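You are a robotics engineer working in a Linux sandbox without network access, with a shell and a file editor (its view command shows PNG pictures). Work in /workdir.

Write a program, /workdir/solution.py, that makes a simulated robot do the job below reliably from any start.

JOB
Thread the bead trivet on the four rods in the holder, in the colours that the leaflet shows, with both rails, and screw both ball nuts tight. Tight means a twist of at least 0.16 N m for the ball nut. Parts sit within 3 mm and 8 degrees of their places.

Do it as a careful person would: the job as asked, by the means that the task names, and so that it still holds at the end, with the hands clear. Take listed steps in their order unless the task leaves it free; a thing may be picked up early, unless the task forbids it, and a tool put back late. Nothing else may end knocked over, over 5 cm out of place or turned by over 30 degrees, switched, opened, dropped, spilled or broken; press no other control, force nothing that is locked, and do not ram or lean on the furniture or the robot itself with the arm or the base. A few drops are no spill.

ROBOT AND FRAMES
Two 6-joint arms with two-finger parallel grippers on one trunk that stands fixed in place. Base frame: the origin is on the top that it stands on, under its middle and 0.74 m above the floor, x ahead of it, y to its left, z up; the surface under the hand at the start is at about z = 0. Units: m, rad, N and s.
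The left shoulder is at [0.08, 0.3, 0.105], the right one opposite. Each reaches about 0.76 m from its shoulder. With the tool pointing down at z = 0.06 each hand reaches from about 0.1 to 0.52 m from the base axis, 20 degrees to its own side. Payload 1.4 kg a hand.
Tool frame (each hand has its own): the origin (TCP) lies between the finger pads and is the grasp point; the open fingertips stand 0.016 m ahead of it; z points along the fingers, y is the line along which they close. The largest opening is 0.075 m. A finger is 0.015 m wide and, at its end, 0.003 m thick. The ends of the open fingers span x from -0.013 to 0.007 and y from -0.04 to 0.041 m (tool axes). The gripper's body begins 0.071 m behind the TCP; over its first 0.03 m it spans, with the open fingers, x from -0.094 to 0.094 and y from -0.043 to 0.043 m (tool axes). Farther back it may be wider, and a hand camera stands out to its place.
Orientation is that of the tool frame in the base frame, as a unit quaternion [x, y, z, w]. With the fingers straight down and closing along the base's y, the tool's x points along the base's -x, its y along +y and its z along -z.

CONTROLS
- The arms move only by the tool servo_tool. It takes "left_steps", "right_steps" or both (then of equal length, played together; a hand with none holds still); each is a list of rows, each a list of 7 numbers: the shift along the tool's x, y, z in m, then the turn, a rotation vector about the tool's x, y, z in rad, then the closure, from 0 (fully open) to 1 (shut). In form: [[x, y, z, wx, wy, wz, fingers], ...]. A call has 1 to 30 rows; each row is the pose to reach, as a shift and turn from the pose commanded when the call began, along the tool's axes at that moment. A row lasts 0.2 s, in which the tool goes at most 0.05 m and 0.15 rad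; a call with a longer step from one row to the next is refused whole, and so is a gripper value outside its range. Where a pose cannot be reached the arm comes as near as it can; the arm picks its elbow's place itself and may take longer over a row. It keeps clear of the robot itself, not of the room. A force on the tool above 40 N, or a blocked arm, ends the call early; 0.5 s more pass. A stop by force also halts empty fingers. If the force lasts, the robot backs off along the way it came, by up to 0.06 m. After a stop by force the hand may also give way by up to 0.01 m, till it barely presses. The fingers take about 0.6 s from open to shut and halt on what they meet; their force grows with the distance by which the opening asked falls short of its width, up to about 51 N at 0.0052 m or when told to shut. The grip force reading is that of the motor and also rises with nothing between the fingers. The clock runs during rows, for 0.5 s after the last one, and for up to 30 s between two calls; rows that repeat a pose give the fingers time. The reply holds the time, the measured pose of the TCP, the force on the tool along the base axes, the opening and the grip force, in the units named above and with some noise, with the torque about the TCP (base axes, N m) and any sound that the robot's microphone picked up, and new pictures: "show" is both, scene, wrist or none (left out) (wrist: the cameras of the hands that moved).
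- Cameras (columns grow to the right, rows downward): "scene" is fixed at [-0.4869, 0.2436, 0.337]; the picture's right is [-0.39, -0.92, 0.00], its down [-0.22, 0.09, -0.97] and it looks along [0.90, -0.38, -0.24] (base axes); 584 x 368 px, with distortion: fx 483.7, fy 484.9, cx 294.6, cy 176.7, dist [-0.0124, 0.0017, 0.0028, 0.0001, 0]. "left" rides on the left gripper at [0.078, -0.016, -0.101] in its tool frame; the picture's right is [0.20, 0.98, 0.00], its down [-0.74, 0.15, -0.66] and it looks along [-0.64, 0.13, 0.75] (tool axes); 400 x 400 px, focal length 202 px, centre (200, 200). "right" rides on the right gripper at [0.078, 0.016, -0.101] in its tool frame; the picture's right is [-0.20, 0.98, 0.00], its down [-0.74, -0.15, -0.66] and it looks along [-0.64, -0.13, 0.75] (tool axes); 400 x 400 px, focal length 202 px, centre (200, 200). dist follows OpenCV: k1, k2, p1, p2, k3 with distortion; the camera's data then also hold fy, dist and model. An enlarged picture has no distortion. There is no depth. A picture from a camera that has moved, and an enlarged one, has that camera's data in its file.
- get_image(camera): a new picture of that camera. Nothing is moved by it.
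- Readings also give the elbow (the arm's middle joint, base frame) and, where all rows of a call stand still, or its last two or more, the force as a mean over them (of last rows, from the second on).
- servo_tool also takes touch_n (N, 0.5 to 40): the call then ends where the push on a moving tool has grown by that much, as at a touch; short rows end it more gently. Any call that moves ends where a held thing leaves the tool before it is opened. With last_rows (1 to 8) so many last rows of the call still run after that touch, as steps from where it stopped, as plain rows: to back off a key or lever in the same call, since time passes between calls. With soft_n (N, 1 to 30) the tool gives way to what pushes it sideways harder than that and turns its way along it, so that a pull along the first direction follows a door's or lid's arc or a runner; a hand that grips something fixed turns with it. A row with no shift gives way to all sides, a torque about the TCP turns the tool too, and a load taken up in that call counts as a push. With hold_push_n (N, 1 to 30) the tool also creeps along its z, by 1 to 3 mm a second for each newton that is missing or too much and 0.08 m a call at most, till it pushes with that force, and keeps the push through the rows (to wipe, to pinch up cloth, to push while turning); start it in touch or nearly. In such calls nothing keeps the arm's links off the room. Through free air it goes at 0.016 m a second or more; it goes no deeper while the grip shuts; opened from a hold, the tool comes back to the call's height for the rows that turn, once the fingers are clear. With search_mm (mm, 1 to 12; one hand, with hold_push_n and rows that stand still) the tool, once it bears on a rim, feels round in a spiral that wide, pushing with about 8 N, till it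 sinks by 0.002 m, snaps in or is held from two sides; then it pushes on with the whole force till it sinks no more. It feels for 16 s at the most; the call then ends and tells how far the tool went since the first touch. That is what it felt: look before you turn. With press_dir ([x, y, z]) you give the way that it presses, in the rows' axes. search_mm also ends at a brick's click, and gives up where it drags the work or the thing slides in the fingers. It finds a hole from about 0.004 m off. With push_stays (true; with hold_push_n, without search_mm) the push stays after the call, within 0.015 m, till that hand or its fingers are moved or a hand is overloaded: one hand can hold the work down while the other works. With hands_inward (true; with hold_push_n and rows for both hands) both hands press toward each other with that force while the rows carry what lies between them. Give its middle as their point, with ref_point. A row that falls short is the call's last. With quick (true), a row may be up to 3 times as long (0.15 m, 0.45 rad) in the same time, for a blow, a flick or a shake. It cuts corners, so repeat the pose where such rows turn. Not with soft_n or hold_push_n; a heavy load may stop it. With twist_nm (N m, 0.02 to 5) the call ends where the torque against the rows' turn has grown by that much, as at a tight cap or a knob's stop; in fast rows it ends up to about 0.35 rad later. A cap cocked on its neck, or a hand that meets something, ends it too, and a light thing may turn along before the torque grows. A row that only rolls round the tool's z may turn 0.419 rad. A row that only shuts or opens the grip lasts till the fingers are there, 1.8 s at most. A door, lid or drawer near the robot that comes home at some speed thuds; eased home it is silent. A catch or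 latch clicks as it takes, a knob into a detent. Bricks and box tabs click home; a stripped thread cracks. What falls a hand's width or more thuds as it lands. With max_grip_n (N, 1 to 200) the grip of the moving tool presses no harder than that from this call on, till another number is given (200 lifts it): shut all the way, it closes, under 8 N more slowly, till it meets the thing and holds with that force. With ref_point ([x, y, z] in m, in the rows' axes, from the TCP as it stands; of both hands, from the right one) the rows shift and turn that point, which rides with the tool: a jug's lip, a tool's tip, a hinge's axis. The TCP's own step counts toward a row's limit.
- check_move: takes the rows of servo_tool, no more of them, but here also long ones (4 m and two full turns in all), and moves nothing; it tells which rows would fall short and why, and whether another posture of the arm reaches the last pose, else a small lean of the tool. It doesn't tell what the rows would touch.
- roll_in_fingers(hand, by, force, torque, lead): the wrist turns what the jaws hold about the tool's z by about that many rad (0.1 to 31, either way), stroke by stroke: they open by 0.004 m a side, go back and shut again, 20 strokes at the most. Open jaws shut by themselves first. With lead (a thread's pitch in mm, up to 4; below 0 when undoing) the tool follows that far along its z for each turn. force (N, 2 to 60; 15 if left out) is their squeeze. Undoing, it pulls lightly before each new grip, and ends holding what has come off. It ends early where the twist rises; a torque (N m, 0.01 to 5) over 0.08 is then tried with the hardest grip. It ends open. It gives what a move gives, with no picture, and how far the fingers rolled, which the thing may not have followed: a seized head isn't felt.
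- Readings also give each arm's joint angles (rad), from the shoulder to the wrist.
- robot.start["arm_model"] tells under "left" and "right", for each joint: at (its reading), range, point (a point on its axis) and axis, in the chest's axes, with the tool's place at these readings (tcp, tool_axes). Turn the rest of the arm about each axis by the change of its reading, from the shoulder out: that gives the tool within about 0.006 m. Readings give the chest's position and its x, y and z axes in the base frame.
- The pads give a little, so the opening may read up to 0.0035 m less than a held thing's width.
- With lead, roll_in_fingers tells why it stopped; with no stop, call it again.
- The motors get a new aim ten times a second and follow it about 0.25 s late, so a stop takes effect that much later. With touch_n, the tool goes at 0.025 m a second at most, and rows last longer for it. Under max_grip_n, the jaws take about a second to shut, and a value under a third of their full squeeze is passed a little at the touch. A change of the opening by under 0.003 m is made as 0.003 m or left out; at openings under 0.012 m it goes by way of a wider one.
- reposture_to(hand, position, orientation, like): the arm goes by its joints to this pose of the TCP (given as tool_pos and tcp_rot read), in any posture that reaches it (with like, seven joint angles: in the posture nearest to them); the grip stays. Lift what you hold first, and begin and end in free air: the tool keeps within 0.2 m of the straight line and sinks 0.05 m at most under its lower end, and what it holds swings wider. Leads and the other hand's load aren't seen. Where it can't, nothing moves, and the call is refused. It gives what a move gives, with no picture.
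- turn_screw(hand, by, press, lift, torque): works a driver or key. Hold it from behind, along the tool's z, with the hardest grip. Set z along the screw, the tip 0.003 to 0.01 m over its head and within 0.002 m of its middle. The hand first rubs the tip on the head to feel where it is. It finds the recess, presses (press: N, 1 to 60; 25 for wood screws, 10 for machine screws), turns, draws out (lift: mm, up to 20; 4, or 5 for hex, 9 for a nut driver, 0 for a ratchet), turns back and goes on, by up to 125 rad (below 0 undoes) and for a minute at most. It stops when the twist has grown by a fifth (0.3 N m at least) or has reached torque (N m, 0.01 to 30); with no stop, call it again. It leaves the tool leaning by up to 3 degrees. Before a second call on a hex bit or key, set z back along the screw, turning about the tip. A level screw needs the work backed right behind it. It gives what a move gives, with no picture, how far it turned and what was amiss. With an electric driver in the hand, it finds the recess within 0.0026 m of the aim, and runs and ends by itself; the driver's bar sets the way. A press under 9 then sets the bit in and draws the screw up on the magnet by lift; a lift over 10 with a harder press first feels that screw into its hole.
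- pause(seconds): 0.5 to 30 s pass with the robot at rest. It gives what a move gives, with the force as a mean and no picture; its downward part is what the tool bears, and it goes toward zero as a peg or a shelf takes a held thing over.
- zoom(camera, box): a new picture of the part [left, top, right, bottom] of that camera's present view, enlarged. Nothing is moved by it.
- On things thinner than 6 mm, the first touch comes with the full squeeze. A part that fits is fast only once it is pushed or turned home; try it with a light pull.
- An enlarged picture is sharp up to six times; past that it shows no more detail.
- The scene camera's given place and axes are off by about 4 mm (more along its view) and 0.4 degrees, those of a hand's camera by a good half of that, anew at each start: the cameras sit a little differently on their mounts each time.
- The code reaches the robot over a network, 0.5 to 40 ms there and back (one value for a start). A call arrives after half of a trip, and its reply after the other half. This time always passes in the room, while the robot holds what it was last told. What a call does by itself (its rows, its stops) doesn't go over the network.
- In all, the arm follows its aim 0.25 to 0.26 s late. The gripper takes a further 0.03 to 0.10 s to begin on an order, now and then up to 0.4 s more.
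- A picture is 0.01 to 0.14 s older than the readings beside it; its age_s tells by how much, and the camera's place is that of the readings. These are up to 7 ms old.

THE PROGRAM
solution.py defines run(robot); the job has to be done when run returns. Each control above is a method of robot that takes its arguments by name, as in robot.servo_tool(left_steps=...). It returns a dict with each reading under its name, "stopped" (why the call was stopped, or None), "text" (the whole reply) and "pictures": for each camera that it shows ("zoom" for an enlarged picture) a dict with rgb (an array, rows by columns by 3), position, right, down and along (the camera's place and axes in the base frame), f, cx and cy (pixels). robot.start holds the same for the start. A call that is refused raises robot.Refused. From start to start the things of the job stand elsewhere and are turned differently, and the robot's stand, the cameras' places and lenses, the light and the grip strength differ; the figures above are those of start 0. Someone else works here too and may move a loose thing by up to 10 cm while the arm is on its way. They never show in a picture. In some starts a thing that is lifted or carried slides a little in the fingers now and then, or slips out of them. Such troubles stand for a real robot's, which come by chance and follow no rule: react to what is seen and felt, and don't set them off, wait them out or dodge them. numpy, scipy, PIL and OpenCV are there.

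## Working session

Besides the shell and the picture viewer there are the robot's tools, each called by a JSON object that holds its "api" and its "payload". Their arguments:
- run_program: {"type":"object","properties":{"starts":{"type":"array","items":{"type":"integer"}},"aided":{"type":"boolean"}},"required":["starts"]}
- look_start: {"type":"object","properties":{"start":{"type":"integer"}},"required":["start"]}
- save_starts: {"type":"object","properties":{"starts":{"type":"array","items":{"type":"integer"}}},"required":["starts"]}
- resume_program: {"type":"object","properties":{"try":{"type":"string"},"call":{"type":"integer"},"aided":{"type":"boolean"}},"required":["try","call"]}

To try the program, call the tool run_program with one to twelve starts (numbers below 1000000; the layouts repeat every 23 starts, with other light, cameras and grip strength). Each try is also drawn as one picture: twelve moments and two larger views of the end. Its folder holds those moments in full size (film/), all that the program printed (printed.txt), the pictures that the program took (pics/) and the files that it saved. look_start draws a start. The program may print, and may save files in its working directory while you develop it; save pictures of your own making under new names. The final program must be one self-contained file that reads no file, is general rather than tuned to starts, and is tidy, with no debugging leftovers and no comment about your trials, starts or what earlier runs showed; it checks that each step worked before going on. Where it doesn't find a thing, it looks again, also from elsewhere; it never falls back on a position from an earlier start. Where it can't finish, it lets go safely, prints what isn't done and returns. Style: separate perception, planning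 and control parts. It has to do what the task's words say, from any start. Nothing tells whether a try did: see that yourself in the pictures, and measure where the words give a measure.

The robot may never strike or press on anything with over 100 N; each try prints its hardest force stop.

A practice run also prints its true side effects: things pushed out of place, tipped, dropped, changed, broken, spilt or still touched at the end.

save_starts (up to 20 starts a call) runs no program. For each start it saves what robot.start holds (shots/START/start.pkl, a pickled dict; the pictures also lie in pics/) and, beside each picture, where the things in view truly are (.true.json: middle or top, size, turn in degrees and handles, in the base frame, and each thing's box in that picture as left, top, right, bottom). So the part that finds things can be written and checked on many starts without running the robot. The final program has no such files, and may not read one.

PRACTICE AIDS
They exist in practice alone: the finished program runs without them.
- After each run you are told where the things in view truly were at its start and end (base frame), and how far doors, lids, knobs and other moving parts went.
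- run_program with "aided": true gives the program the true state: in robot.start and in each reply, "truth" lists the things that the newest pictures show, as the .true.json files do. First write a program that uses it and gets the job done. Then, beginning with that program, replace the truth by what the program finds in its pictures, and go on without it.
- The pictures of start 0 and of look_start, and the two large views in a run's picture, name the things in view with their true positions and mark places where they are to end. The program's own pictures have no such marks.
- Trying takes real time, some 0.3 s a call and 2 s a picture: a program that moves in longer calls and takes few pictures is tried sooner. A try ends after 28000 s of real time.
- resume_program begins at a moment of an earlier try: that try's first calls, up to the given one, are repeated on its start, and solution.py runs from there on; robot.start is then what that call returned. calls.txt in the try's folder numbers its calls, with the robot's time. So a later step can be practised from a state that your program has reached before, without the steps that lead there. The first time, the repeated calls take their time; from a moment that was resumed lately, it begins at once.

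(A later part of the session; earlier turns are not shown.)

```bash
cd /workdir && cat src/64_job.py
```

```text
# ======================================================================================
# The job
# ======================================================================================

# A picture that shows too little can make a fit fail; that counts as a setback too.
TROUBLES = (Setback, ValueError, IndexError, cv2.error)


class Job:
    """Takes the assembly on step by step, and tries a step again after a setback."""

    PATIENCE = 30

    def __init__(self, robot):
        self.cell = Workcell(robot)
        self.steps, self.tight, self.stale, self.tried = None, 0, False, []

    @property
    def threaded(self):
        return self.cell.scene.threaded if self.steps else []

    @property
    def progress(self):
        return bool(self.steps) + len(self.threaded) + self.tight

    def work(self):
        """Returns None when the job is done, else the last setback."""
        best, idle, trouble = 0, 0, None
        while self.tight < 2:
            if idle > self.PATIENCE:
                return trouble or Setback("the parts could not be brought within reach")
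            try:
                self.advance()
            except TROUBLES as setback:
                note("!!", setback)
                print(f"Setback after {len(self.threaded)} parts: {setback}.")
                trouble = setback
                self.recover(setback)
            idle += 1
            if self.progress > best:
                best, idle, self.cell.unrest, self.tried = self.progress, 0, 0, []
                checkpoint(self)
        return None

    def advance(self):
        holding = [arm for arm in self.cell.arms if arm.load]
        if self.steps is None:
            self.steps = assembly_steps(self.cell.survey())
        elif holding:
            self.deliver(holding[0], *self.steps[len(self.threaded)])
        elif sum(kind == "nut" for kind, _ in self.threaded) > self.tight:
            screw_down(self.cell)
            self.tight += 1
        else:
            self.fetch(*self.steps[len(self.threaded)])

    def attempts(self, move):
        """How often this arm has gone for a part at this place since the job last got on."""
        return sum(arm is move.arm and np.linalg.norm(place - move.part.middle) < 0.015 for arm, place in self.tried)

    def best_of(self, moves, kind):
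        moves = [replace(move, cost=move.cost + 2 * self.attempts(move)) for move in moves]
        return self.cell.choose(moves, f"take a {kind} part", lambda move: self.cell.admits(move.arm, move.take, kind))

    def next_move(self, kind, rods):
        """Straight onto the rods unless that cannot be done or keeps failing; else by way of a better place."""
        cell = self.cell
        parts = [part for part in cell.scene.loose if part.kind == kind]
        if kind == "nut" and kind in cell.scene.dropped and parts:
            parts = [min(parts, key=lambda part: np.linalg.norm(part.place - cell.scene.holder[:3, 3]))]
            inspect_nut(cell, parts[0])
        onto = ways_onto(cell.spaces, cell.scene, kind, rods)
        direct = direct_moves(cell.spaces, parts, onto)
        with suppress(NoChoice):
            return self.best_of([move for move in direct if self.attempts(move) <= 2], kind)
        with suppress(NoChoice):
            return self.best_of(relay_moves(cell.spaces, cell.scene, parts, onto), kind)
        return self.best_of(direct, kind)

    def fetch(self, kind, rods):
        cell = self.cell
        if self.stale or not any(part.kind == kind for part in cell.scene.loose):
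            cell.search()
        self.stale = True
        move = self.next_move(kind, rods)
        self.tried.append((move.arm, move.part.middle))
        self.stale = False
        note("==", kind, rods, move.arm.side, move.part.place, move.direct, "%.1f" % move.cost)
        pick(cell, move)

    def deliver(self, arm, kind, rods):
        cell, load = self.cell, arm.load
        cell.recall_holder(arm)
        options = []
        if load.chances > 0:
            options = rod_options(cell.space(arm), cell.scene.holder, kind, rods, [Grip(load.pose, load.pose)])
        if options:
            load.chances -= 1
            thread(cell, arm, rods, inverse(cell.scene.holder) @ cell.choose(options, "thread it").part)
        else:
            self.put_by(arm, rods)

    def put_by(self, arm, rods):
        """Sets the held part down where it can be taken afresh."""
        cell, kind = self.cell, arm.load.kind
        handy = handy_spots(cell.spaces, cell.scene, kind, ways_onto(cell.spaces, cell.scene, kind, rods))
        ways = ways_down(cell.space(arm), cell.scene, arm.load, handy)
        put = cell.choose(ways, f"set the {kind} part down", lambda way: cell.admits(arm, way, kind))
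        note("== put by", arm.side, put.part[:3, 3] * 1e3, "%.1f" % put.cost, "slant %.0f" % np.degrees(angle_between(put.grip.hold[:3, 2], arm.load.pose[:3, 2])))
        set_down(cell, arm, put)

    def recover(self, setback):
        cell = self.cell
        cell.unrest += 1
        for arm in cell.arms if self.steps else []:
            with suppress(Setback):
                back_off(cell, arm)
            if arm.load and not arm.holds:
                cell.scene.dropped.add(arm.load.kind)
                arm.load, self.stale = None, True
        if self.steps and isinstance(setback, Missing):
            kind = self.steps[len(self.threaded)][0]
            self.stale |= sum(part.kind == kind for part in cell.scene.loose) < cell.unused(kind)

    def leave(self):
        """Sets down what is held and takes both hands away."""
        for arm in self.cell.arms if self.steps else []:
            for attempt in range(4):
                try:
                    if arm.load and attempt < 2:
                        self.put_by(arm, self.steps[len(self.threaded)][1])
                    elif arm.load:
                        let_go(arm)
                    self.cell.park(arm)
                    break
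                except TROUBLES as setback:
                    self.recover(setback)

    def undone(self):
        if self.steps is None:
            return "everything"
        left = [f"{kind} on rod {', '.join(str(rod + 1) for rod in rods)}"
                for kind, rods in self.steps[len(self.threaded):]]
        return "; ".join(left + [f"tightening {2 - self.tight} of the nuts"])


def run(robot):
    job = Job(robot)
    trouble = job.work()
    job.leave()
    print(f"Not done: {job.undone()} ({trouble})." if trouble else "The trivet is threaded and both nuts are tight.")
```

```bash
cd /workdir && cat src/62_skills.py src/60_cell.py
```

```text
# ---------------------------------------------------------------- taking and setting down

GRIP_FORCE = 25


def stand_off(cell, move):
    """Takes the open hand to where it starts for a part, and makes sure that the part is still there."""
    arm, part, expected = move.arm, move.part, move.part.pose
    arm.open_to(move.take.grip.opening(part.kind), at_once=False)
    cell.travel(arm, arm.posture_for(withdrawn(move.take.tool, STANDOFF)))
    cell.locate(arm, part)
    gap = gap_between(expected, part.pose)
    if np.linalg.norm(gap[:3]) > 0.018 or np.linalg.norm(gap[3:]) > 0.15:
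        raise Setback(f"the {part.kind} part has moved")


def inspect_nut(cell, nut):
    """Finds which way up a nut is. It looks from several sides, as from one it may look alike standing and lying."""
    moves, votes = viewpoints(cell.spaces, nut), 0.0
    for _ in range(4):
        move = cell.choose(moves, "look at the nut", lambda move: cell.admits(move.arm, move.take, "nut"))
        stand_off(cell, move)
        ball = expected_ball(move.arm.close_up("nut", nut.pose), nut)
        if ball is None:
            raise Setback("the nut does not show from close by")
        votes = votes + resting_votes(ball)
        axis, lead = elected(votes)
        note("  inspect", move.arm.side, "%.0f" % np.degrees(heading(move.take.part[:3, 0])), axis * 100, "lead %.2f" % lead)
        moves = [other for other in moves if other.take.part[:3, 0] @ move.take.part[:3, 0] < 0.3]
        if lead > 0.25 or not moves:
            break
    nut.pose = tipped("nut", nut.pose, UP if angle_between(axis, UP) < SLANT else axis)


def sight_part(cell, arm, part):
    """Measures a part from close by, and makes sure that a bead lies as it was thought to."""
    view = cell.measure(arm, part, 0.005)
    if part.kind in COLOURS:
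        axis = hole_axis(view, part.kind, part.pose)
        note("  stands %.0f" % np.degrees(angle_between(axis, part.pose[:3, 2])))
        if angle_between(axis, part.pose[:3, 2]) > SLANT:
            part.pose = tipped(part.kind, part.pose, UP if angle_between(axis, UP) < SLANT else axis)
            raise Setback(f"the {part.kind} part lies another way up")


def pick(cell, move):
    arm, part, grip = move.arm, move.part, move.take.grip
    to_tool, pinch = inverse(part.pose) @ move.take.tool, carry(grip.approach, middle_of(part.kind))
    hover = 0.02 if grip.direct or part.kind == "rail" else 0.026
    stand_off(cell, move)
    sight_part(cell, arm, part)
    for _ in range(3):
        arm.aim(part.pose @ to_tool, pinch, hover, lambda miss: np.linalg.norm(miss[:3]) < 0.0012, tries=3)
        cell.measure(arm, part, 0.003)
        note("  at", arm.miss(part.pose @ to_tool, pinch) * 1e3, "elbow %.2f" % arm.joints[2])
        if np.linalg.norm(arm.miss(part.pose @ to_tool, pinch)[:3]) < 0.0018:
            break
    goal = part.pose @ to_tool
    arm.sink(pinch, carry(goal, pinch)[2], 0.001)
    note("  down", gap_between(arm.tool, goal, pinch) * 1e3, arm.force)
    if part.kind == "rail" and not grip.direct:
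        # Leaning jaws meet the table early when they are wide; half shut, they go deeper.
        arm.open_to(release_opening("rail"))
        arm.sink(pinch, carry(goal, pinch)[2], 0.001)
        note("  deeper", gap_between(arm.tool, goal, pinch) * 1e3, arm.force, arm.opening * 1e3)
    hold = grip.hold if part.kind == "rail" else inverse(arm.tool) @ part.pose
    hold = shifted(hold, carry(hold, middle_of(part.kind)) * [0, -1, 0])
    arm.load = Load(part.kind, hold, chances=3 * move.direct)
    cell.scene.loose.remove(part)
    arm.shut(GRIP_FORCE)
    # A rail that is hemmed in may only swivel square once it is lifted.
    askew = part.kind == "rail" and 0 < arm.opening - width_of("rail") < 0.015
    if not (arm.holds or askew):
        raise Setback(f"the {arm.side} hand has missed its part")
    arm.glide(withdrawn(goal, STANDOFF))
    cell.measure_load(arm)
    note("  held", gap_between(grip.hold, arm.load.pose, middle_of(part.kind))[:3] * 1e3, arm.opening)


def set_down(cell, arm, put):
    kind, middle = arm.load.kind, middle_of(arm.load.kind)
    cell.travel(arm, arm.posture_for(withdrawn(put.tool, STANDOFF)))
    with suppress(Setback):
        cell.measure_load(arm)
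    if not arm.holds:
        raise Setback(f"the {arm.side} hand has lost its part")
    goal = shifted(put.tool, carry(put.part, middle) - carry(put.tool, arm.load.middle))
    arm.glide(shifted(goal, 0.008 * UP))
    arm.sink(arm.load.middle, carry(put.part, middle)[2] - 0.003, 0.001)
    note("  set", gap_between(arm.tool, goal, arm.load.middle) * 1e3, arm.force)
    cell.scene.loose.append(Part(kind, put.part))
    if arm.load.chances < 0:
        cell.scene.dropped.add(kind)
    arm.load = None
    arm.open_to(put.grip.opening(kind))
    arm.glide(withdrawn(arm.tool, STANDOFF))


def let_go(arm):
    """Lowers the held part where it is until something bears it, and leaves it there."""
    load, arm.load = arm.load, None
    with suppress(Setback):
        arm.glide(shifted(arm.tool, (middle_of(load.kind) - carry(arm.tool, load.middle)) * UP), touch_n=5)
    arm.open_to(TURNING_OPENING)
    arm.glide(withdrawn(arm.tool, STANDOFF))


def back_off(cell, arm):
    """Lets go of what is not the arm's load, and leaves any narrow place the way it was entered."""
    if arm.load:
        arm.shut(GRIP_FORCE)
    if not arm.holds and arm.closure == 1.0:
        arm.open_to(TURNING_OPENING)
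    spheres = moved(arm.load.pose, part_spheres(arm.load.kind)) if arm.holds else None
    if cell.space(arm).clearance(arm.joints, arm.opening, spheres)[0] < 0.012:
        if arm.holds:
            arm.dip(np.zeros(3), arm.tool[2, 3] + 0.025)
        else:
            arm.glide(withdrawn(arm.tool, 0.03))


# ---------------------------------------------------------------- threading

def off_rods(cell, arm, rods):
    """Where the held part's underside is from the tips of its rods, in the holder's axes."""
    return carry(inverse(cell.scene.holder) @ arm.tool, arm.load.place) - mouth_of(rods)


def line_up(cell, arm, rods, entry):
    """Hovers with the held part so that a swing of the shoulder will set it on its rods."""
    load, scene = arm.load, cell.scene
    reach = ROD_TIPS[-1, 0] if load.kind == "rail" else 0.0
    gap = 0.007 + 0.4 * (ROD_TIPS[:, 2].max() - mouth_of(rods)[2])
    allowed = 0.0013 if load.kind in COLOURS else 0.0008

    def goal():
        return scene.holder @ entry @ inverse(load.pose)

    def size(miss):
        return max(np.linalg.norm(miss[:3]) + reach * abs(miss[5]), 0.03 * np.linalg.norm(miss[3:5]))

    def sight(doubt):
        cell.sight_holder(arm, doubt)
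        if load.chances < 0:
            raise Setback(f"the {load.kind} part has rolled in the fingers")

    aside = np.array([0.022, -0.032, 0.0] if load.kind == "rail" else [0.0]) * np.sign(arm.calibration.mount[1, 3])
    above = shifted(goal(), (HOVER + 0.008) * UP) @ frame(None, np.outer(aside, [0, 1, 0]))
    above = arm.posture_for(above)
    cell.travel(arm, above)
    arm.come_to(arm.posture_for(shifted(arm.calibration.tool(above), -0.008 * UP)), 0.7)
    sight(0.005)
    for _ in range(4):
        arm.aim(goal(), load.place, gap, lambda miss: size(miss) < 0.6 * allowed)
        note("  aimed", arm.miss(goal(), load.place) * 1e3)
        sight(0.001)
        note("  miss", arm.miss(goal(), load.place) * 1e3)
        if size(arm.miss(goal(), load.place)) < allowed:
            return
    if size(arm.miss(goal(), load.place)) > 2 * allowed:
        raise Setback(f"the {load.kind} part does not come to rest over its rod")


def slip_on(cell, arm, rods):
    """Lowers the held part onto its rods; a nut is pressed onto the thread and started on it."""
    load, scene = arm.load, cell.scene
    tips = carry(scene.holder, mouth_of(rods))[2]
    with suppress(Setback):
        if load.kind == "nut":
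            arm.dip(load.place, tips - 0.011)
        else:
            arm.sink(load.place, tips - sinking(load.kind), 0.003)
        cell.sight_holder(arm, 0.002, hanging=False)
    offset = off_rods(cell, arm, rods)
    note("  sunk", offset * 1e3, arm.force)
    # A nut hardly sinks, and one that has caught would lift the whole trivet: only a plain miss is taken back.
    sunk = -offset[2] < 0.009 if load.kind == "nut" else -offset[2] > 0.0045
    if np.hypot(*offset[:2]) > 0.005 or not sunk:
        raise Setback(f"the {load.kind} part has not gone onto its rod")
    if load.kind == "nut":
        axis = frame(scene.holder[:3, :3], carry(arm.tool, load.place))
        with suppress(Setback):
            arm.sweep(spun(shifted(arm.tool, -0.004 * UP), axis, -np.linspace(0, FIRST_TURN, 13)[1:]))


def thread(cell, arm, rods, entry):
    """Puts the held part on its rods, and looks whether it is there when it has left the fingers."""
    kind, scene = arm.load.kind, cell.scene
    try:
        line_up(cell, arm, rods, entry)
        slip_on(cell, arm, rods)
    except Setback:
        arm.shut(GRIP_FORCE)
        if arm.holds or np.hypot(*off_rods(cell, arm, rods)[:2]) > 0.01:
            raise
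    there, arm.load = arm.holds, None
    scene.threaded.append((kind, rods))
    with suppress(Setback):
        arm.open_to(release_opening(kind))
        arm.glide(withdrawn(arm.tool, 0.03))
        seen = shows_threaded(cell.sight_holder(arm, 0.002), scene)
        there = there if seen is None else seen
    if not there:
        scene.threaded.pop()
        scene.dropped.add(kind)
        raise Missing(f"the {kind} part is not on its rod")


# ---------------------------------------------------------------- screwing a nut down

# A stroke is given by its grip (N), the torque that ends it (N m) and its turn in a row (rad).
RUNNING = (28, 0.11, 0.125)
TIGHTENING = [(45, 0.25, 0.04)] * 2 + [(60, 0.23, 0.04)] * 2 + [(60, 0.2, 0.04)] * 4
NUT_TRAVEL = 0.0065


def turn_nut(stroke, nut, grip, twist, step, press=0.0005):
    """One stroke, and the way back with open fingers; returns after what turn the torque ended it, or inf."""
    arm = stroke.arm
    arm.shut(grip)
    if abs(arm.opening - width_of("nut") + 0.001) > 0.005:
        raise Setback("the fingers have missed the nut")
    start, bound = stroke.reached(nut.pose, arm.tool), False
    try:
        arm.sweep(stroke.arc(shifted(nut.pose, -press * UP), start, stroke.last, step), twist_nm=twist)
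    except Twisted:
        bound = True
    end = stroke.reached(nut.pose, arm.tool)
    note("  stroke %.0f" % np.degrees(start - end), bound, "w %.1f g %.0f" % (arm.opening * 1e3, arm.squeeze), (inverse(nut.pose) @ arm.tool @ stroke.hold)[:3, 3] * 1e3, arm.force)
    nut.pose = shifted(nut.pose, -(start - end) / (2 * np.pi) * THREAD_LEAD * UP)
    arm.open_to(TURNING_OPENING)
    arm.sweep(stroke.arc(nut.pose, end, stroke.first, 0.125))
    return start - end if bound else np.inf


def close_in(cell, stroke, seat):
    """Brings the open fingers round the nut, at the start of the stroke; returns the nut."""
    arm, scene = stroke.arm, cell.scene
    cell.recall_holder(arm)
    arm.open_to(TURNING_OPENING, at_once=False)
    above = withdrawn(stroke.tool(scene.holder @ seat, stroke.middle), np.array([STANDOFF, 0.035, 0.025]))
    cell.travel(arm, arm.posture_for(above))
    with suppress(Setback):
        cell.sight_holder(arm, 0.005)
    nut = Part("nut", scene.holder @ shifted(seat, NUT_TRAVEL / 2 * UP))
    cell.measure(arm, nut, 0.003)
    arm.glide(withdrawn(stroke.tool(nut.pose, stroke.middle), 0.015))
    cell.measure(arm, nut, 0.002)
    arm.glide(stroke.tool(nut.pose, stroke.middle), pace=0.005)
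    arm.sweep(stroke.arc(nut.pose, stroke.middle, stroke.first, 0.125))
    return nut


def screw_down(cell):
    """Runs the last threaded nut down its rod, then turns it firmly until it stands a tight twist at once."""
    scene, seat = cell.scene, cell.scene.stack()[-1].pose
    stroke = cell.choose(nut_strokes(cell.spaces, scene.holder @ seat), "turn the nut")
    note("== screw", stroke.arm.side, np.degrees([stroke.first, stroke.last]))
    nut = close_in(cell, stroke, seat)
    most = (NUT_TRAVEL / THREAD_LEAD + 1) * 2 * np.pi / (stroke.first - stroke.last)
    for count in range(int(most) + 1):
        if count % 3 == 0:
            with suppress(Setback):
                cell.measure(stroke.arm, nut, 0.002)
        if turn_nut(stroke, nut, *RUNNING, press=0.003 if count < 3 else 0.0005) < np.inf:
            break
    stops = 0
    for firmly in TIGHTENING:
        with suppress(Setback):
            cell.measure(stroke.arm, nut, 0.002)
        turn = turn_nut(stroke, nut, *firmly)
        stops = stops + 1 if turn < np.inf else 0
        if stops >= 2 and turn < 0.35:
            break
    stroke.arm.sweep(stroke.arc(nut.pose, stroke.first, stroke.middle, 0.125))
    stroke.arm.glide(withdrawn(stroke.arm.tool, 0.03))
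    cell.sight_holder(stroke.arm, 0.003)
    cell.measure(stroke.arm, nut, 0.002)
    gap = carry(inverse(scene.holder @ seat), nut.place)[2]
    note("  nut gap %.1f strokes %d stops %d" % (gap * 1e3, count, stops))
    if stops < 2 or (gap > 0.002 and count < 0.6 * most):
        raise Setback("the nut is not down and tight")


# ---------------------------------------------------------------- getting about and looking round

SURVEY = np.array([(0.17, 10, -25, 0.16, 3), (0.17, 25, 25, 0.16, 3), (0.17, 40, 75, 0.16, 3),
                   (0.2, 65, 65, 0.25, 25), (0.2, 25, 25, 0.25, 25), (0.2, -15, -15, 0.25, 25)])
PARKED = (0.17, 0, 0, 0.19, 15)
STOCK = {"rail": 2, "nut": 2, **dict.fromkeys(COLOURS, 4)}


def lookout(arm, radius, bearing, facing, height, tilt):
    """A posture by the tool's place from the arm's foot; bearing and facing are degrees toward the middle."""
    bearing, facing = np.radians([bearing, facing]) * -np.sign(arm.chain.foot[1])
    place = arm.chain.foot + [radius * np.cos(bearing), radius * np.sin(bearing), height]
    return arm.within_limits(arm.chain.solve(frame(hand_axes(facing, np.radians(tilt)), place)), 0.04)


class Workcell:
    """Both arms and what is known of the things round them.

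    Its unrest grows with each setback, and makes it look from other places and choose other ways."""

    def __init__(self, robot):
        self.arms = [Arm(robot, side) for side in ("left", "right")]
        self.scene, self.sighted = None, {}
        self.unrest, self.random = 0, np.random.default_rng(0)

    def choose(self, options, what, allowed=bool):
        ranked = sorted(options, key=lambda option: option.cost + 1.5 * min(self.unrest, 3) * self.random.random())
        choice = next(filter(allowed, ranked), None)
        if choice is None:
            raise NoChoice(f"no way was found to {what}")
        return choice

    def admits(self, arm, option, kind):
        """Whether the robot lets an arm down to a grip on the table, with some play toward its body."""
        self.park(self.other(arm))
        standoff, play = withdrawn(option.tool, STANDOFF), 0.009 / (1 + self.unrest // 2)
        above = arm.posture_for(shifted(standoff, np.array([[0.06, 0, 0.06], [0, 0, 0.04], [0, 0, 0]])))
        poses = shifted(np.array([standoff, option.tool])[:, None], play * np.array([[-1, 1, -1], [-1, -1, -1]]))
        postures = arm.calibration.joints(poses.reshape(-1, 4, 4))
        postures = np.vstack([above, postures[arm.chain.slack(postures) > 0.02]])
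        return arm.barred(postures, option.grip.opening(kind)) in ([], [0])

    def other(self, arm):
        return self.arms[1 - self.arms.index(arm)]

    def space(self, arm, without=()):
        other, least_room = self.other(arm), 0.005 - 0.001 * min(self.unrest, 3)
        return Space(self.scene, arm.calibration, other.calibration, lookout(other, *PARKED), least_room, without)

    @property
    def spaces(self):
        return {arm: partial(self.space, arm) for arm in self.arms}

    def park(self, arm):
        if np.abs(arm.joints - lookout(arm, *PARKED)).max() > 0.1:
            self.route(arm, lookout(arm, *PARKED))

    def travel(self, arm, goal):
        self.park(self.other(arm))
        self.route(arm, goal)

    def route(self, arm, goal):
        opening = max(arm.opening, FULL_OPENING * (1 - arm.closure))
        load = arm.load and moved(arm.load.pose, part_spheres(arm.load.kind))
        way = find_route(self.space(arm), arm.joints, goal, opening, load, arm.barred)
        if way is None:
            raise Setback(f"no clear way was found for the {arm.side} arm")
        arm.follow(way)

    def lookouts(self):
        scatter = self.random.uniform([0, -5, -10, 0, -2], [0, 3, 10, 0.02, 2], SURVEY.shape)
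        return SURVEY + min(self.unrest, 2) * scatter

    def survey(self):
        """Calibrates the arms and finds everything on the table; returns the colours that the leaflet shows."""
        views = []
        for arm in self.arms:
            arm.follow([lookout(arm, *PARKED)])
        for arm in self.arms:
            plain = []
            for spot in self.lookouts():
                arm.follow([lookout(arm, *spot)])
                plain.append(arm.look())
                if spot[-1] > 15:
                    views += [arm.zoom([x, 110], 100) for x in (100, 300)]
            arm.follow([lookout(arm, *PARKED)])
            arm.calibration.mount = find_mount(plain)
            views += plain
        balls = [ball for view in views for ball in find_balls(view)]
        misfit = calibrate([arm.calibration for arm in self.arms], balls)
        note("misfit", misfit)
        if misfit > 0.008:
            raise Setback("the beads do not show well enough to calibrate the arms")
        for view in views:
            view.pose = view.calibration.camera(view.joints)
        holders, leaflets = find_standing(HOLDER_PATTERN, views), find_standing(LEAFLET_PATTERN, views)
        if not holders or not leaflets:
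            raise Setback("the holder or the leaflet does not show")
        self.scene = Scene(holders[0][1], leaflets[0][1], [])
        readings = [read_drawing(view, self.scene.leaflet) for view in views]
        self.take_stock(views, balls)
        return bead_colours(readings) or self.study_leaflet(readings)

    def study_leaflet(self, readings):
        for arm, spot in itertools.product(self.arms, self.lookouts()[3:]):
            self.travel(arm, lookout(arm, *spot))
            view = arm.zoom_on(carry(self.scene.leaflet, on_sheet(*DRAWING)), 0.08)
            readings.append(read_drawing(view, self.scene.leaflet))
            if bead_colours(readings):
                return bead_colours(readings)
        raise Setback("the leaflet cannot be read")

    def search(self):
        """Looks the whole table over again."""
        views = []
        for arm, spot in itertools.product(self.arms, self.lookouts()):
            with suppress(Setback):
                self.travel(arm, lookout(arm, *spot))
                views.append(arm.look())
                if spot[-1] > 15:
                    views += [arm.zoom([x, 110], 100) for x in (100, 300)]
        self.take_stock(views, [ball for view in views for ball in find_balls(view)])

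    def take_stock(self, views, balls):
        scene = self.scene
        scene.bare = bare_table(views)
        for view in views:
            view.hide(carry(scene.leaflet, leaflet_corners()))
        groups = group([ball for ball in balls if lies_loose(ball, scene)], 0.03)
        groups.sort(key=lambda sightings: -sum(ball.support / ball.distance ** 2 for ball in sightings))
        found = [Part(g[0].kind, frame(None, g[0].place - middle_of(g[0].kind))) for g in groups]
        for view in views:
            view.hide(carry(scene.holder, box_corners([SOCKET[0], SOCKET[1], scene.tops().max()])))
        found += [Part("rail", pose) for pose in find_rails(views)]
        scene.loose = [part for kind in STOCK for part in [p for p in found if p.kind == kind][:self.unused(kind)]]
        note("stock", [(p.kind, *(p.place[:2] * 1e3).round().astype(int).tolist()) for p in scene.loose])

    def unused(self, kind):
        return STOCK[kind] - sum(threaded == kind for threaded, _ in self.scene.threaded)

    def locate(self, arm, part):
        """Finds a part again from close by, and every ball round it."""
        scene, view = self.scene, arm.look()
        view.hide(carry(scene.leaflet, leaflet_corners()))
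        seen, balls = [], find_balls(view)
        faint = part.kind != "rail" and expected_ball(view, part)
        if faint and all(angle_between(faint.ray, ball.ray) > faint.angle for ball in balls):
            balls.append(faint)
        for ball in balls:
            if ball.distance < 0.35 and lies_loose(ball, scene):
                same = [p for p in scene.loose if p not in seen and np.linalg.norm(p.middle - ball.place) < 0.025
                        and ball.passes_for(p.kind)]
                if not same:
                    note("new", ball.kind, ball.place)
                    same = [Part(ball.kind, frame())]
                    scene.loose += same
                seen.append(min(same, key=lambda p: (p.kind != ball.kind, np.linalg.norm(p.middle - ball.place))))
                ball.kind = seen[-1].kind
                seen[-1].pose = shifted(seen[-1].pose, ball.place - seen[-1].middle)
        pose = refind_rail(view, part.pose) if part.kind == "rail" else part.pose if part in seen else None
        if pose is None:
            scene.loose.remove(part)
            raise Missing(f"the {part.kind} part is not where it was")
        part.pose = pose

    def measure(self, arm, part, shift):
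        """Refines the pose of a part, given in the base frame, from a close-up; returns that view."""
        view = arm.close_up(part.kind, part.pose)
        pose = measure_part(view, part.kind, [part.pose], shift)
        if pose is None:
            raise Setback(f"the {part.kind} part does not show where it should be")
        part.pose = pose
        return view

    def measure_load(self, arm, hanging=True):
        """Finds how the held part lies in the fingers; a ball that may have rolled there is unfit for the rods."""
        load = arm.load
        if not arm.holds:
            raise Setback(f"the {arm.side} hand has lost its part")
        view = arm.close_up(load.kind, arm.tool @ load.pose)
        tool = view.pose @ inverse(arm.calibration.mount)
        guesses = [tool @ shifted(load.pose, [0, 0, slide]) for slide in (0.0, 0.008)]
        pose = measure_part(view, load.kind, guesses, 0.003, 0.03)
        if pose is None:
            raise Setback(f"the {load.kind} part does not show between the fingers")
        leniency = 1 + 0.15 * self.unrest
        if hanging and load.kind in COLOURS:
            axis = hole_axis(view, load.kind, pose)
            note("  axis %.1f" % np.degrees(angle_between(axis, pose[:3, 2])), axis @ pose[:3, :3] * 57.3)
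            if angle_between(axis, pose[:3, 2]) > 0.15 * leniency:
                pose, load.chances = tipped(load.kind, pose, axis), -1
        if hanging and load.kind == "nut" and np.linalg.norm(pose[:3, 3] - carry(tool, load.place)) > 0.003 * leniency:
            load.chances = -1
        load.pose = inverse(tool) @ pose
        return view

    def recall_holder(self, arm):
        """Goes by the holder's pose as this arm last saw it, since each arm errs in its own way."""
        self.scene.holder = self.sighted.get(arm.side, self.scene.holder)

    def sight_holder(self, arm, doubt, hanging=True):
        """Measures the held part and the holder against each other."""
        views = [self.measure_load(arm, hanging)] if arm.load else []
        views.append(arm.zoom_on(carry(self.scene.holder, np.vstack([box_corners(PLATE), ROD_TIPS])), 0.01))
        for view in views if arm.load else []:
            view.hide(outline(arm.load.kind, arm.tool @ arm.load.pose, view))
        fit = fit_holder(views, self.scene, doubt)
        if fit.support < 0.6:
            fit = fit_holder(views, self.scene, 2.5 * doubt)
        note("  holder sup %.2f n %d" % (fit.support, fit.count), "moved", gap_between(self.scene.holder, fit.pose, ROD_TIPS.mean(0)) * 1e3)
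        if fit.support < 0.6:
            raise Setback("the holder does not show where it should be")
        self.scene.holder = self.sighted[arm.side] = fit.pose
        return views[-1]
```

```bash
cd /workdir && cat exp/nutdrop.py; for s in 64 80 55 2; do echo "=== $s"; grep -nE "!!|READY|DROP|==" runs/041_start$s/log.txt | cut -c1-200 | head -70; done
```

```text
# dev: instead of being threaded, a nut is let fall over a free spot, to practise the recovery
_run, _N, _RNG = run, [0], [None]
class _Stop(Exception): pass
def assembly_steps(colours): return [("nut", [0]), ("nut", [3])]
_stock = Workcell.take_stock
def _one_nut(self, views, balls):
    _stock(self, views, balls)
    nuts = [p for p in self.scene.loose if p.kind == 'nut']
    note('nuts', [p.place * 1e3 for p in nuts])
Workcell.take_stock = _one_nut
_locate = Workcell.locate
def thread(cell, arm, rods, entry):
    arm.close_up('nut', arm.tool @ arm.load.pose)
    note('!!', Setback('READY %d' % _N[0]))
    _N[0] += 1
    if _N[0] > 3: raise _Stop
    rng = _RNG[0]
    spots = free_spots(cell.scene, 'nut')
    spots = spots[np.argsort(np.linalg.norm(spots[:, :3, 3] - cell.scene.holder[:3, 3], axis=1))[:60]]
    tilt = rng.choice([-35, -30, -25]) if tilt_of(arm.load.pose) > 5 else 45
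    grip = Grip(*[pinched('nut', tilt)] * 2, room=0.03)
    options = table_options(cell.space(arm), 'nut', turned('nut', spots), [grip], True)
    options = sorted(options, key=lambda o: o.cost + 3 * rng.random())
    put = next(o for o in options if cell.admits(arm, o, 'nut'))
    cell.travel(arm, arm.posture_for(withdrawn(put.tool, STANDOFF)))
    arm.glide(shifted(put.tool, rng.uniform(0.004, 0.04) * UP))
    note('drop at', put.part[:3, 3] * 1e3, tilt, tilt_of(arm.load.pose))
    arm.open_to(0.05)
    arm.glide(withdrawn(arm.tool, STANDOFF))
    cell.scene.dropped.add('nut'); arm.load = None; cell.unrest = 0
    _JOB[0].stale, _JOB[0].tried = True, []
    _FOCUS[0] = True
    raise Setback('injected drop')
def tilt_of(hold): return np.degrees(np.arctan2(inverse(hold)[0, 2], -inverse(hold)[2, 2]))
_JOB, _FOCUS, _SPARE = [None], [False], [None]
_next = Job.next_move
def _next_move(self, kind, rods):
    scene = self.cell.scene
    if not _FOCUS[0]:
        move = _next(self, kind, rods)
        _SPARE[0] = [p.place.copy() for p in scene.loose if p.kind == 'nut' and p is not move.part]
        return move
    for p in scene.loose:
        if p.kind == 'nut' and any(np.linalg.norm(p.place - s) < 0.025 for s in _SPARE[0]): p.kind = 'pink'
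    return _next(self, kind, rods)
Job.next_move = _next_move
def run(robot):
    _RNG[0] = np.random.default_rng(int(abs(robot.start['left_tool_pos'][0]) * 1e4))
    job = _JOB[0] = Job(Recorder(robot)); job.PATIENCE = 45
    try: print(job.work())
    except _Stop: print('recovered all')
=== 64
5:43 == nut [0] right [210. -72.  -0.] True 0.7
12:59 !! READY 0
14:65 !! injected drop
19:125 == nut [0] left [ 127. -138.   19.] False 17.0
21:128 !! the nut part is not where it was
23:133 !! the nut part is not where it was
29:200 == nut [0] left [ 124. -138.   19.] False 19.4
36:217 == put by left [210. 120.   0.] 16.2 slant 62
40:234 == nut [0] left [218. 118.   7.] False 3.0
47:247 == put by left [150.  60.   0.] 1.6 slant 1
51:268 !! the nut does not show from close by
56:333 == nut [0] right [152.  56.  -0.] True 0.8
63:347 !! READY 1
65:353 !! injected drop
70:421 !! the nut part is not where it was
77:506 !! the nut does not show from close by
85:585 == nut [0] right [ 118. -165.    4.] False 3.9
92:598 == put by right [240.  60.   0.] 2.5 slant 9
97:620 == nut [0] right [241.  52.   0.] True 0.9
106:639 !! READY 2
108:645 !! injected drop
112:739 !! the nut part has moved
118:813 == nut [0] left [ 140. -196.   18.] False 17.0
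120:816 !! the nut part is not where it was
122:837 !! the nut part has moved
127:900 == nut [0] left [ 139. -195.   18.] False 19.1
128:903 !! the nut part has moved
130:936 !! the nut part has moved
135:1000 == nut [0] left [ 140. -196.   19.] False 20.3
137:1003 !! the nut part is not where it was
139:1016 !! the nut part has moved
144:1074 == nut [0] right [ 139. -196.   19.] False 21.3
151:1087 == put by right [180.  30.   0.] 18.1 slant 72
155:1102 == nut [0] left [182.  25.   7.] False 2.6
162:1115 == put by left [210. -30.   0.] 2.0 slant 3
167:1139 == nut [0] right [208. -36.   0.] True 0.7
175:1153 !! READY 3
=== 80
5:43 == nut [0] left [433.  -8.  -0.] True 0.6
6:46 !! the nut part is not where it was
9:99 == nut [0] left [395. -95.  -0.] True 0.7
16:117 !! READY 0
18:123 !! injected drop
23:186 == nut [0] left [298. 348.  19.] False 17.4
30:200 == put by left [420. -30.   0.] 16.6 slant 61
33:215 !! the nut part has moved
37:275 == nut [0] left [417. -18.  13.] False 17.2
39:278 !! the nut part has moved
41:283 !! the nut part has moved
46:339 == nut [0] right [418. -18.  13.] False 18.0
53:360 == put by right [330. -60.   0.] 18.0 slant 72
56:373 !! the nut part has moved
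60:431 == nut [0] left [343. -71.  14.] False 13.0
67:454 == put by left [300.   0.   0.] 11.4 slant 33
70:467 !! the nut part is not where it was
74:527 == nut [0] left [315.  11.  19.] False 20.9
82:550 == put by left [540. 150.   0.] 19.4 slant 77
88:577 == nut [0] left [553. 141.  13.] False 8.2
98:595 == put by left [420. -30.   0.] 5.7 slant 21
103:613 == nut [0] left [421. -35.  22.] False 25.6
112:630 == put by left [420. -30.   0.] 24.2 slant 105
116:648 == nut [0] left [416. -31.  13.] False 18.7
118:651 !! the nut part has moved
119:657 !! the nut part has moved
124:719 == nut [0] right [416. -39.  14.] False 18.4
131:738 == put by right [300.   0.   0.] 18.6 slant 75
138:765 == nut [0] right [300.  14.  13.] False 7.2
139:768 !! the nut part is not where it was
146:840 == nut [0] right [300.  12.  13.] False 9.0
147:843 !! the nut part is not where it was
154:917 == nut [0] left [302.  -6.   8.] False 4.2
163:936 == put by left [240.  30.   0.] 4.3 slant 16
169:958 == nut [0] left [234.  28.   0.] True 0.7
176:972 !! READY 1
178:978 !! injected drop
181:1034 !! the nut part is not where it was
184:1088 !! the nut part is not where it was
188:1150 == nut [0] right [ 383. -115.   18.] False 26.1
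195:1166 == put by right [420. -30.   0.] 23.7 slant 105
200:1182 == nut [0] left [414. -42.  14.] False 15.2
209:1201 == put by left [300.   0.   0.] 13.4 slant 45
217:1237 == nut [0] left [286.  -0.   3.] False 3.5
224:1256 == put by left [330. -60.   0.] 3.0 slant 9
229:1278 == nut [0] left [332. -50.   0.] True 0.6
237:1294 !! READY 2
239:1301 !! injected drop
243:1359 == nut [0] left [267. 301.  22.] False 26.1
252:1373 == put by left [540. 150.   0.] 23.0 slant 98
256:1389 == nut [0] left [547. 159.  14.] False 15.9
265:1407 == put by left [300.   0.   0.] 13.0 slant 42
270:1421 !! the nut part is not where it was
275:1481 == nut [0] left [319.  16.  19.] False 23.7
276:1484 !! the nut part has moved
=== 55
5:43 == nut [0] right [241. -98.  -0.] True 0.7
12:60 !! READY 0
14:66 !! injected drop
18:124 == nut [0] right [ 228. -206.   19.] False 19.6
21:138 !! the nut part does not show where it should be
24:150 == nut [0] right [ 221. -211.   13.] False 17.7
33:171 == put by right [ 240. -150.    0.] 14.6 slant 52
40:208 == nut [0] right [ 241. -157.    3.] False 2.1
47:226 == put by right [ 240. -150.    0.] 1.9 slant 3
53:248 == nut [0] right [ 241. -159.    0.] True 2.7
60:263 !! READY 1
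62:269 !! injected drop
66:327 == nut [0] right [ 221. -259.   13.] False 15.9
73:341 == put by right [ 300. -150.    0.] 12.9 slant 46
76:352 !! the nut part has moved
82:424 == nut [0] right [ 274. -148.   -0.] True 0.7
90:438 !! READY 2
92:444 !! injected drop
97:507 == nut [0] right [ 170. -204.   13.] False 14.3
102:532 !! the nut part does not show where it should be
104:539 == nut [0] right [ 176. -198.   14.] False 15.7
111:555 == put by right [ 240. -150.    0.] 12.0 slant 38
118:594 == nut [0] right [ 232. -149.   -0.] True 0.9
122:602 !! the nut part does not show where it should be
127:628 !! the nut part has moved
133:698 == nut [0] right [ 239. -145.   -0.] True 2.8
142:716 == put by right [ 270. -180.    0.] 1.0 slant 0
146:734 !! the nut part has moved
150:795 !! the nut part has moved
157:864 == nut [0] left [ 261. -180.   13.] False 9.5
158:867 !! the nut part has moved
161:880 == nut [0] right [ 261. -180.   14.] False 12.3
168:894 == put by right [ 270. -210.    0.] 11.1 slant 30
171:905 !! the nut part has moved
175:965 == nut [0] left [ 280. -198.   19.] False 19.6
182:983 == put by left [ 270. -120.    0.] 19.3 slant 75
190:1018 == nut [0] right [ 259. -117.    6.] False 7.1
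197:1034 == put by right [ 240. -120.    0.] 5.5 slant 23
202:1056 == nut [0] right [ 228. -129.    0.] True 0.9
209:1070 !! READY 3
=== 2
5:43 == nut [0] right [ 431. -247.    0.] True 0.9
12:60 !! READY 0
14:66 !! injected drop
21:162 == nut [0] right [113.  31.   3.] False 2.9
30:181 == put by right [240. -90.   0.] 1.9 slant 3
36:203 == nut [0] right [239. -88.   0.] True 1.0
43:217 !! READY 1
45:223 !! injected drop
50:288 == nut [0] right [ 203. -252.   -0.] True 1.5
61:329 !! READY 2
63:335 !! injected drop
68:400 == nut [0] left [455. 187.   8.] False 9.2
77:422 == put by left [240.  60.   0.] 4.7 slant 17
82:442 == nut [0] right [238.  66.  -0.] True 1.0
91:468 !! READY 3
```

```bash
cd /workdir && sed -n 108,152p runs/041_start64/log.txt | cut -c1-260; cat src/22_balls.py; cat tmp/m.py
```

```text
645 !! injected drop
697 stock [('rail', 551, 241), ('rail', 474, -382), ('nut', 231, -155), ('nut', 137, -191), ('pink', 303, 138), ('pink', 267, 298), ('pink', 319, -278), ('pink', 323, -387), ('purple', 344, 203), ('purple', 356, 150), ('purple', 279, 244), ('purple', 273, -443
697 nuts [array([ 231.1, -155.4,   -0. ]), array([ 137.1, -190.5,   -0. ])]
739 new nut [ 232. -163.   11.]
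739 !! the nut part has moved
789 stock [('rail', 475, -382), ('rail', 548, 243), ('nut', 232, -155), ('nut', 138, -190), ('pink', 306, 139), ('pink', 268, 298), ('pink', 319, -278), ('pink', 325, -386), ('purple', 346, 204), ('purple', 280, 245), ('purple', 358, 152), ('purple', 274, -443
789 nuts [array([ 231.6, -154.8,   -0. ]), array([ 137.6, -190.2,   -0. ])]
800 new nut [ 235. -156.   11.]
801   inspect right -30 [-54.2  82.7 -15.1] lead 0.12
807   inspect right 130 [-26.8  74.1 -61.5] lead 0.43
813 == nut [0] left [ 140. -196.   18.] False 17.0
816 new nut [ 132. -216.   11.]
816 !! the nut part is not where it was
837 new nut [ 236. -157.   11.]
837 !! the nut part has moved
889 stock [('rail', 547, 241), ('rail', 475, -382), ('nut', 231, -155), ('nut', 138, -190), ('pink', 268, 297), ('pink', 303, 137), ('pink', 319, -278), ('pink', 323, -386), ('purple', 344, 203), ('purple', 356, 149), ('purple', 279, 244), ('purple', 272, -443
889 nuts [array([ 230.7, -154.7,   -0. ]), array([ 137.8, -190.4,   -0. ])]
893 new nut [ 233. -153.   11.]
894   inspect right 130 [-22.8  72.6 -64.9] lead 0.59
900 == nut [0] left [ 139. -195.   18.] False 19.1
903 !! the nut part has moved
925   inspect left -130 [  5.5  96.2 -26.6] lead 0.07
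936 !! the nut part has moved
989 stock [('rail', 550, 239), ('rail', 477, -383), ('nut', 232, -156), ('nut', 138, -190), ('pink', 304, 137), ('pink', 268, 297), ('pink', 319, -277), ('pink', 325, -386), ('purple', 346, 203), ('purple', 280, 244), ('purple', 357, 150), ('purple', 274, -443
989 nuts [array([ 232. , -155.5,   -0. ]), array([ 138. , -190.4,   -0. ])]
996 new nut [ 233. -153.   11.]
997   inspect right 140 [-21.1  71.6 -66.5] lead 0.64
1000 == nut [0] left [ 140. -196.   19.] False 20.3
1003 new nut [ 142. -218.   11.]
1003 !! the nut part is not where it was
1016 new nut [ 234. -157.   11.]
1016 !! the nut part has moved
1068 stock [('rail', 476, -382), ('rail', 549, 242), ('nut', 231, -157), ('nut', 138, -191), ('pink', 267, 298), ('pink', 319, -278), ('pink', 304, 136), ('pink', 325, -385), ('purple', 344, 204), ('purple', 357, 148), ('purple', 279, 245), ('purple', 274, -44
1068 nuts [array([ 231.5, -156.6,   -0. ]), array([ 138.4, -191. ,   -0. ])]
1072 new nut [ 233. -153.   11.]
1073   inspect right 140 [-20.2  71.4 -67.1] lead 0.70
1074 == nut [0] right [ 139. -196.   19.] False 21.3
1078   part sup 0.94 n 72 moved [-0.2 -1.   5.   0.   0.   0. ]
1082   part sup 0.93 n 72 moved [0.5 0.6 0.3 0.  0.  0. ]
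1082   at [ 0.8  1.3 -0.1  1.9 -0.9  6.2] elbow 2.43
1083   down [ 1.8  2.2  0.5  6.4 -6.2  4.3] [ 0.7 -1.6  1. ]
1086   part sup 0.85 n 40 moved [ 0.5 -0.5 -0.8  0.   0.   0. ]
1086   held [-0.9 -0.3 -0. ] 0.0247
1087 == put by right [180.  30.   0.] 18.1 slant 72
1090   part sup 1.00 n 40 moved [-0.1 -1.2  0.2  0.   0.   0. ]


# ---------------------------------------------------------------- beads and ball nuts

BEARINGS, SIZES = 64, np.linspace(0.4, 1.6, 97)
LOOKS = [("pink", [0.88, 0.3, -0.35], [0.11, 0.09, 0.12]), ("purple", [0.35, 0.6, -0.47], [0.09, 0.12, 0.12]),
         ("teal", [-0.75, 0.0, -0.25], [0.16, 0.06, 0.12]), ("nut", [0.33, -0.28, -0.42], [0.08, 0.07, 0.07]),
         ("cream", [0.07, -0.22, -0.06], [0.05, 0.07, 0.06]), ("cream", [0.13, -0.31, -0.22], [0.04, 0.045, 0.06]),
         ("", [0.3, -0.52, -0.17], [0.06, 0.08, 0.08])]


@dataclass(eq=False)
class Ball:
    """The round outline of a bead or nut in one view."""
    view: View
    ray: np.ndarray
    angle: float
    support: float
    kind: str

    @property
    def radius(self):
        return NUT_RADIUS if self.kind == "nut" else BEAD_RADIUS

    @property
    def height(self):
        return NUT_DEPTH if self.kind == "nut" else TRAY_HEIGHT + BEAD_HEIGHT / 2

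    @property
    def local(self):
        """The middle in the camera's frame, as the outline's size gives it."""
        return self.ray * self.radius / np.sin(self.angle)

    @property
    def place(self):
        """The middle in the base frame, if the ball lies on the table or on a tray."""
        return self.view.ground(self.ray, self.height)[0]

    @property
    def distance(self):
        return self.view.ground(self.ray, self.height)[1]

    @property
    def excess(self):
        """How much larger the outline is than that of such a ball lying there, as a share."""
        return np.sin(self.angle) * self.distance / self.radius - 1

    def passes_for(self, kind):
        """Whether it has the colour of this kind of part, be it in the light or in the hand's shadow."""
        return kind in (self.kind, name_colour(ball_colour(self.view, self.ray, self.angle), dimness=4.0))


def cone(ray, angles, count):
    """Directions round rays: an axis of `count` bearings, then one for the angles."""
    first = unit(np.cross(ray, [0.0, 1.0, 0.0]))
    across = ring(count) @ np.stack([first, np.cross(ray, first)], -2)
    angles = np.asarray(angles)[..., None, :, None]
    return np.cos(angles) * ray[..., None, None, :] + np.sin(angles) * across[..., None, :], across


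def outline_edges(view, ray, angle):
    """Edge strength round a guessed outline by bearing and size, and how far each bearing counts."""
    directions, across = cone(ray, angle * SIZES, BEARINGS)
    pixels = view.pixels(directions)
    colours = view.sample(view.lab, pixels)
    blur, modes = (0.6, max(1.2, 40 / (view.focal * angle)), 0), ("wrap", "nearest", "nearest")
    radial, around = (np.linalg.norm(ndimage.gaussian_filter(colours, blur, order, mode=modes), axis=2)
                      for order in ((0, 1, 0), (1, 0, 0)))
    radial, around = radial / (SIZES[1] - SIZES[0]), around * BEARINGS / (2 * np.pi)
    lit = np.clip(1.2 + 2.5 * across @ view.pose[2, :3], 0.1, 1.0)
    return radial, around, lit, view.shows(pixels[:, len(SIZES) // 2]), across


def fit_outline(view, ray, angle, reach=0.36, growth=0.2):
    """Fits a ball's outline near a guessed one; its lit upper side counts most."""
    design, bearings = np.c_[ring(BEARINGS), np.ones(BEARINGS)], np.arange(BEARINGS)
    for spread in ((reach, growth), (0.09, 0.06), None, None):
        radial, around, lit, seen, across = outline_edges(view, ray, angle)
        if (lit * seen).sum() < 12:
            return None
        if spread:
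            shifts, sizes = np.linspace(-1, 1, 15) * spread[0], 1 + np.linspace(-1, 1, 11) * spread[1]
            tries = np.array(np.meshgrid(shifts, shifts, sizes)).reshape(3, -1).T
            votes = np.sqrt(np.maximum(radial - 1.5 * around, 0)) * (lit * seen)[:, None]
            cells = np.clip(np.round((tries @ design.T - SIZES[0]) / (SIZES[1] - SIZES[0])), 0, len(SIZES) - 1)
            answer = tries[votes[bearings, cells.astype(int)].sum(1).argmax()]
        else:
            offsets, strength = crest(radial, len(SIZES) // 2, 8)
            sizes = 1 + offsets * (SIZES[1] - SIZES[0])
            trust = lit * seen * np.minimum(strength / np.percentile(strength[seen], 70), 1.0)
            answer = np.array([0.0, 0.0, 1.0])
            for scale in (0.04, 0.03, 0.02, 0.02):
                weights = trust / (1 + ((sizes - design @ answer) / scale) ** 2)
                answer = np.linalg.lstsq(design * weights[:, None], sizes * weights, rcond=None)[0]
        ray = unit(ray + angle * (answer[0] * across[0] + answer[1] * across[BEARINGS // 4]))
        angle = angle * np.clip(answer[2], 0.7, 1.3)
    fitting = np.abs(sizes - design @ answer) < 0.025 + 0.25 / (angle * view.focal)
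    fitting &= around[:, len(SIZES) // 2] < 0.3 * strength
    support = (fitting * lit * seen).sum() / max((lit * seen).sum(), 0.7 * lit.sum())
    return Ball(view, ray, angle, support, name_colour(ball_colour(view, ray, angle)))


def name_colour(rgb, dimness=1.0):
    """The kind of part that has this colour, or "" if none has; with dimness, its brightness counts less."""
    look = np.r_[tint(rgb), 0.3 * np.log(rgb[1] + 0.04)]
    gap, kind = min((np.linalg.norm((look - usual) / spread / [1, 1, dimness]), kind) for kind, usual, spread in LOOKS)
    return kind if gap < 4.5 else ""


def ball_colour(view, ray, angle):
    pixels = view.pixels(cone(ray, angle * np.array([0.35, 0.55, 0.75]), 16)[0]).reshape(-1, 2)
    seen = view.shows(pixels)
    return np.median(view.sample(view.rgb, pixels[seen] if seen.sum() > 8 else pixels), 0)


def find_balls(view, scales=(0.85, 1.0, 1.18)):
    """Outlines of everything in the view that looks like a ball of a bead's size on the table."""
    step = max(2, int(view.focal / 130))
    grid = view.grid(step)
    rays = view.rays(grid)
    distance = view.ground(rays, BEAD_RADIUS)[1]
    likely = (distance < 0.75) & view.shows(grid)
    smooth = cv2.GaussianBlur(view.lab, (0, 0), 0.4 * step)
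    scores = np.zeros((len(scales),) + likely.shape)
    for score, scale in zip(scores, scales):
        angles = (scale * BEAD_RADIUS / distance[likely])[:, None] * [0.65, 1.35]
        colours = view.sample(smooth, view.pixels(cone(rays[likely], angles, 12)[0]))
        inside = np.median(colours[:, :, 0], 1, keepdims=True)
        contrast = np.sort(np.linalg.norm(colours[:, :, 1] - inside, axis=2), 1)
        mottle = np.sort(np.linalg.norm(colours[:, :, 0] - inside, axis=2), 1)
        score[likely] = contrast[:, 1:5].mean(1) - mottle[:, 6:9].mean(1)
    best = scores.max(0)
    peaks = np.argwhere((best == ndimage.maximum_filter(best, 7)) & (best > 2.0))
    balls = []
    for row, column in sorted(map(tuple, peaks), key=lambda at: -best[at])[:40]:
        angle = scales[scores[:, row, column].argmax()] * BEAD_RADIUS / distance[row, column]
        ray = rays[row, column]
        if name_colour(ball_colour(view, ray, angle)) and all(angle_between(ray, b.ray) > angle for b in balls):
            ball = fit_outline(view, ray, angle)
            if ball and ball.kind and ball.support > 0.62:
                balls.append(ball)
    return balls


def expected_ball(view, part):
    """The outline, however faint, of a bead or nut near where it should be; None if none of its kind is there."""
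    local = carry(inverse(view.pose), part.middle)
    ray, angle = unit(local), np.arcsin(BEAD_RADIUS / np.linalg.norm(local))
    balls = [fit_outline(view, guess, angle) for guess in [ray, *cone(ray, [0.65 * angle], 6)[0][:, 0]]]
    balls = [replace(ball, kind=part.kind) for ball in balls if ball and ball.passes_for(part.kind)]
    balls = [ball for ball in balls if ball.support > 0.42 and abs(ball.excess) < 0.15]
    return max(balls, key=lambda ball: ball.support, default=None)
import sys; sys.path.insert(0,'dev')
from lib import *
ims=[]
for a in sys.argv[3:]:
    if a.startswith('runs'): T=Try(a); continue
    for i in range(int(a.split('-')[0]),int(a.split('-')[-1])+1):
        if i in T.calls and isinstance(T.calls[i][2],dict):
            for p in T.calls[i][2]['pictures'].values():
                im=p['rgb'][:,:,::-1].copy(); cv2.putText(im,str(i),(5,25),0,.9,(0,0,255),2); ims.append(im)
mont(ims,int(sys.argv[1]),float(sys.argv[2]))
```

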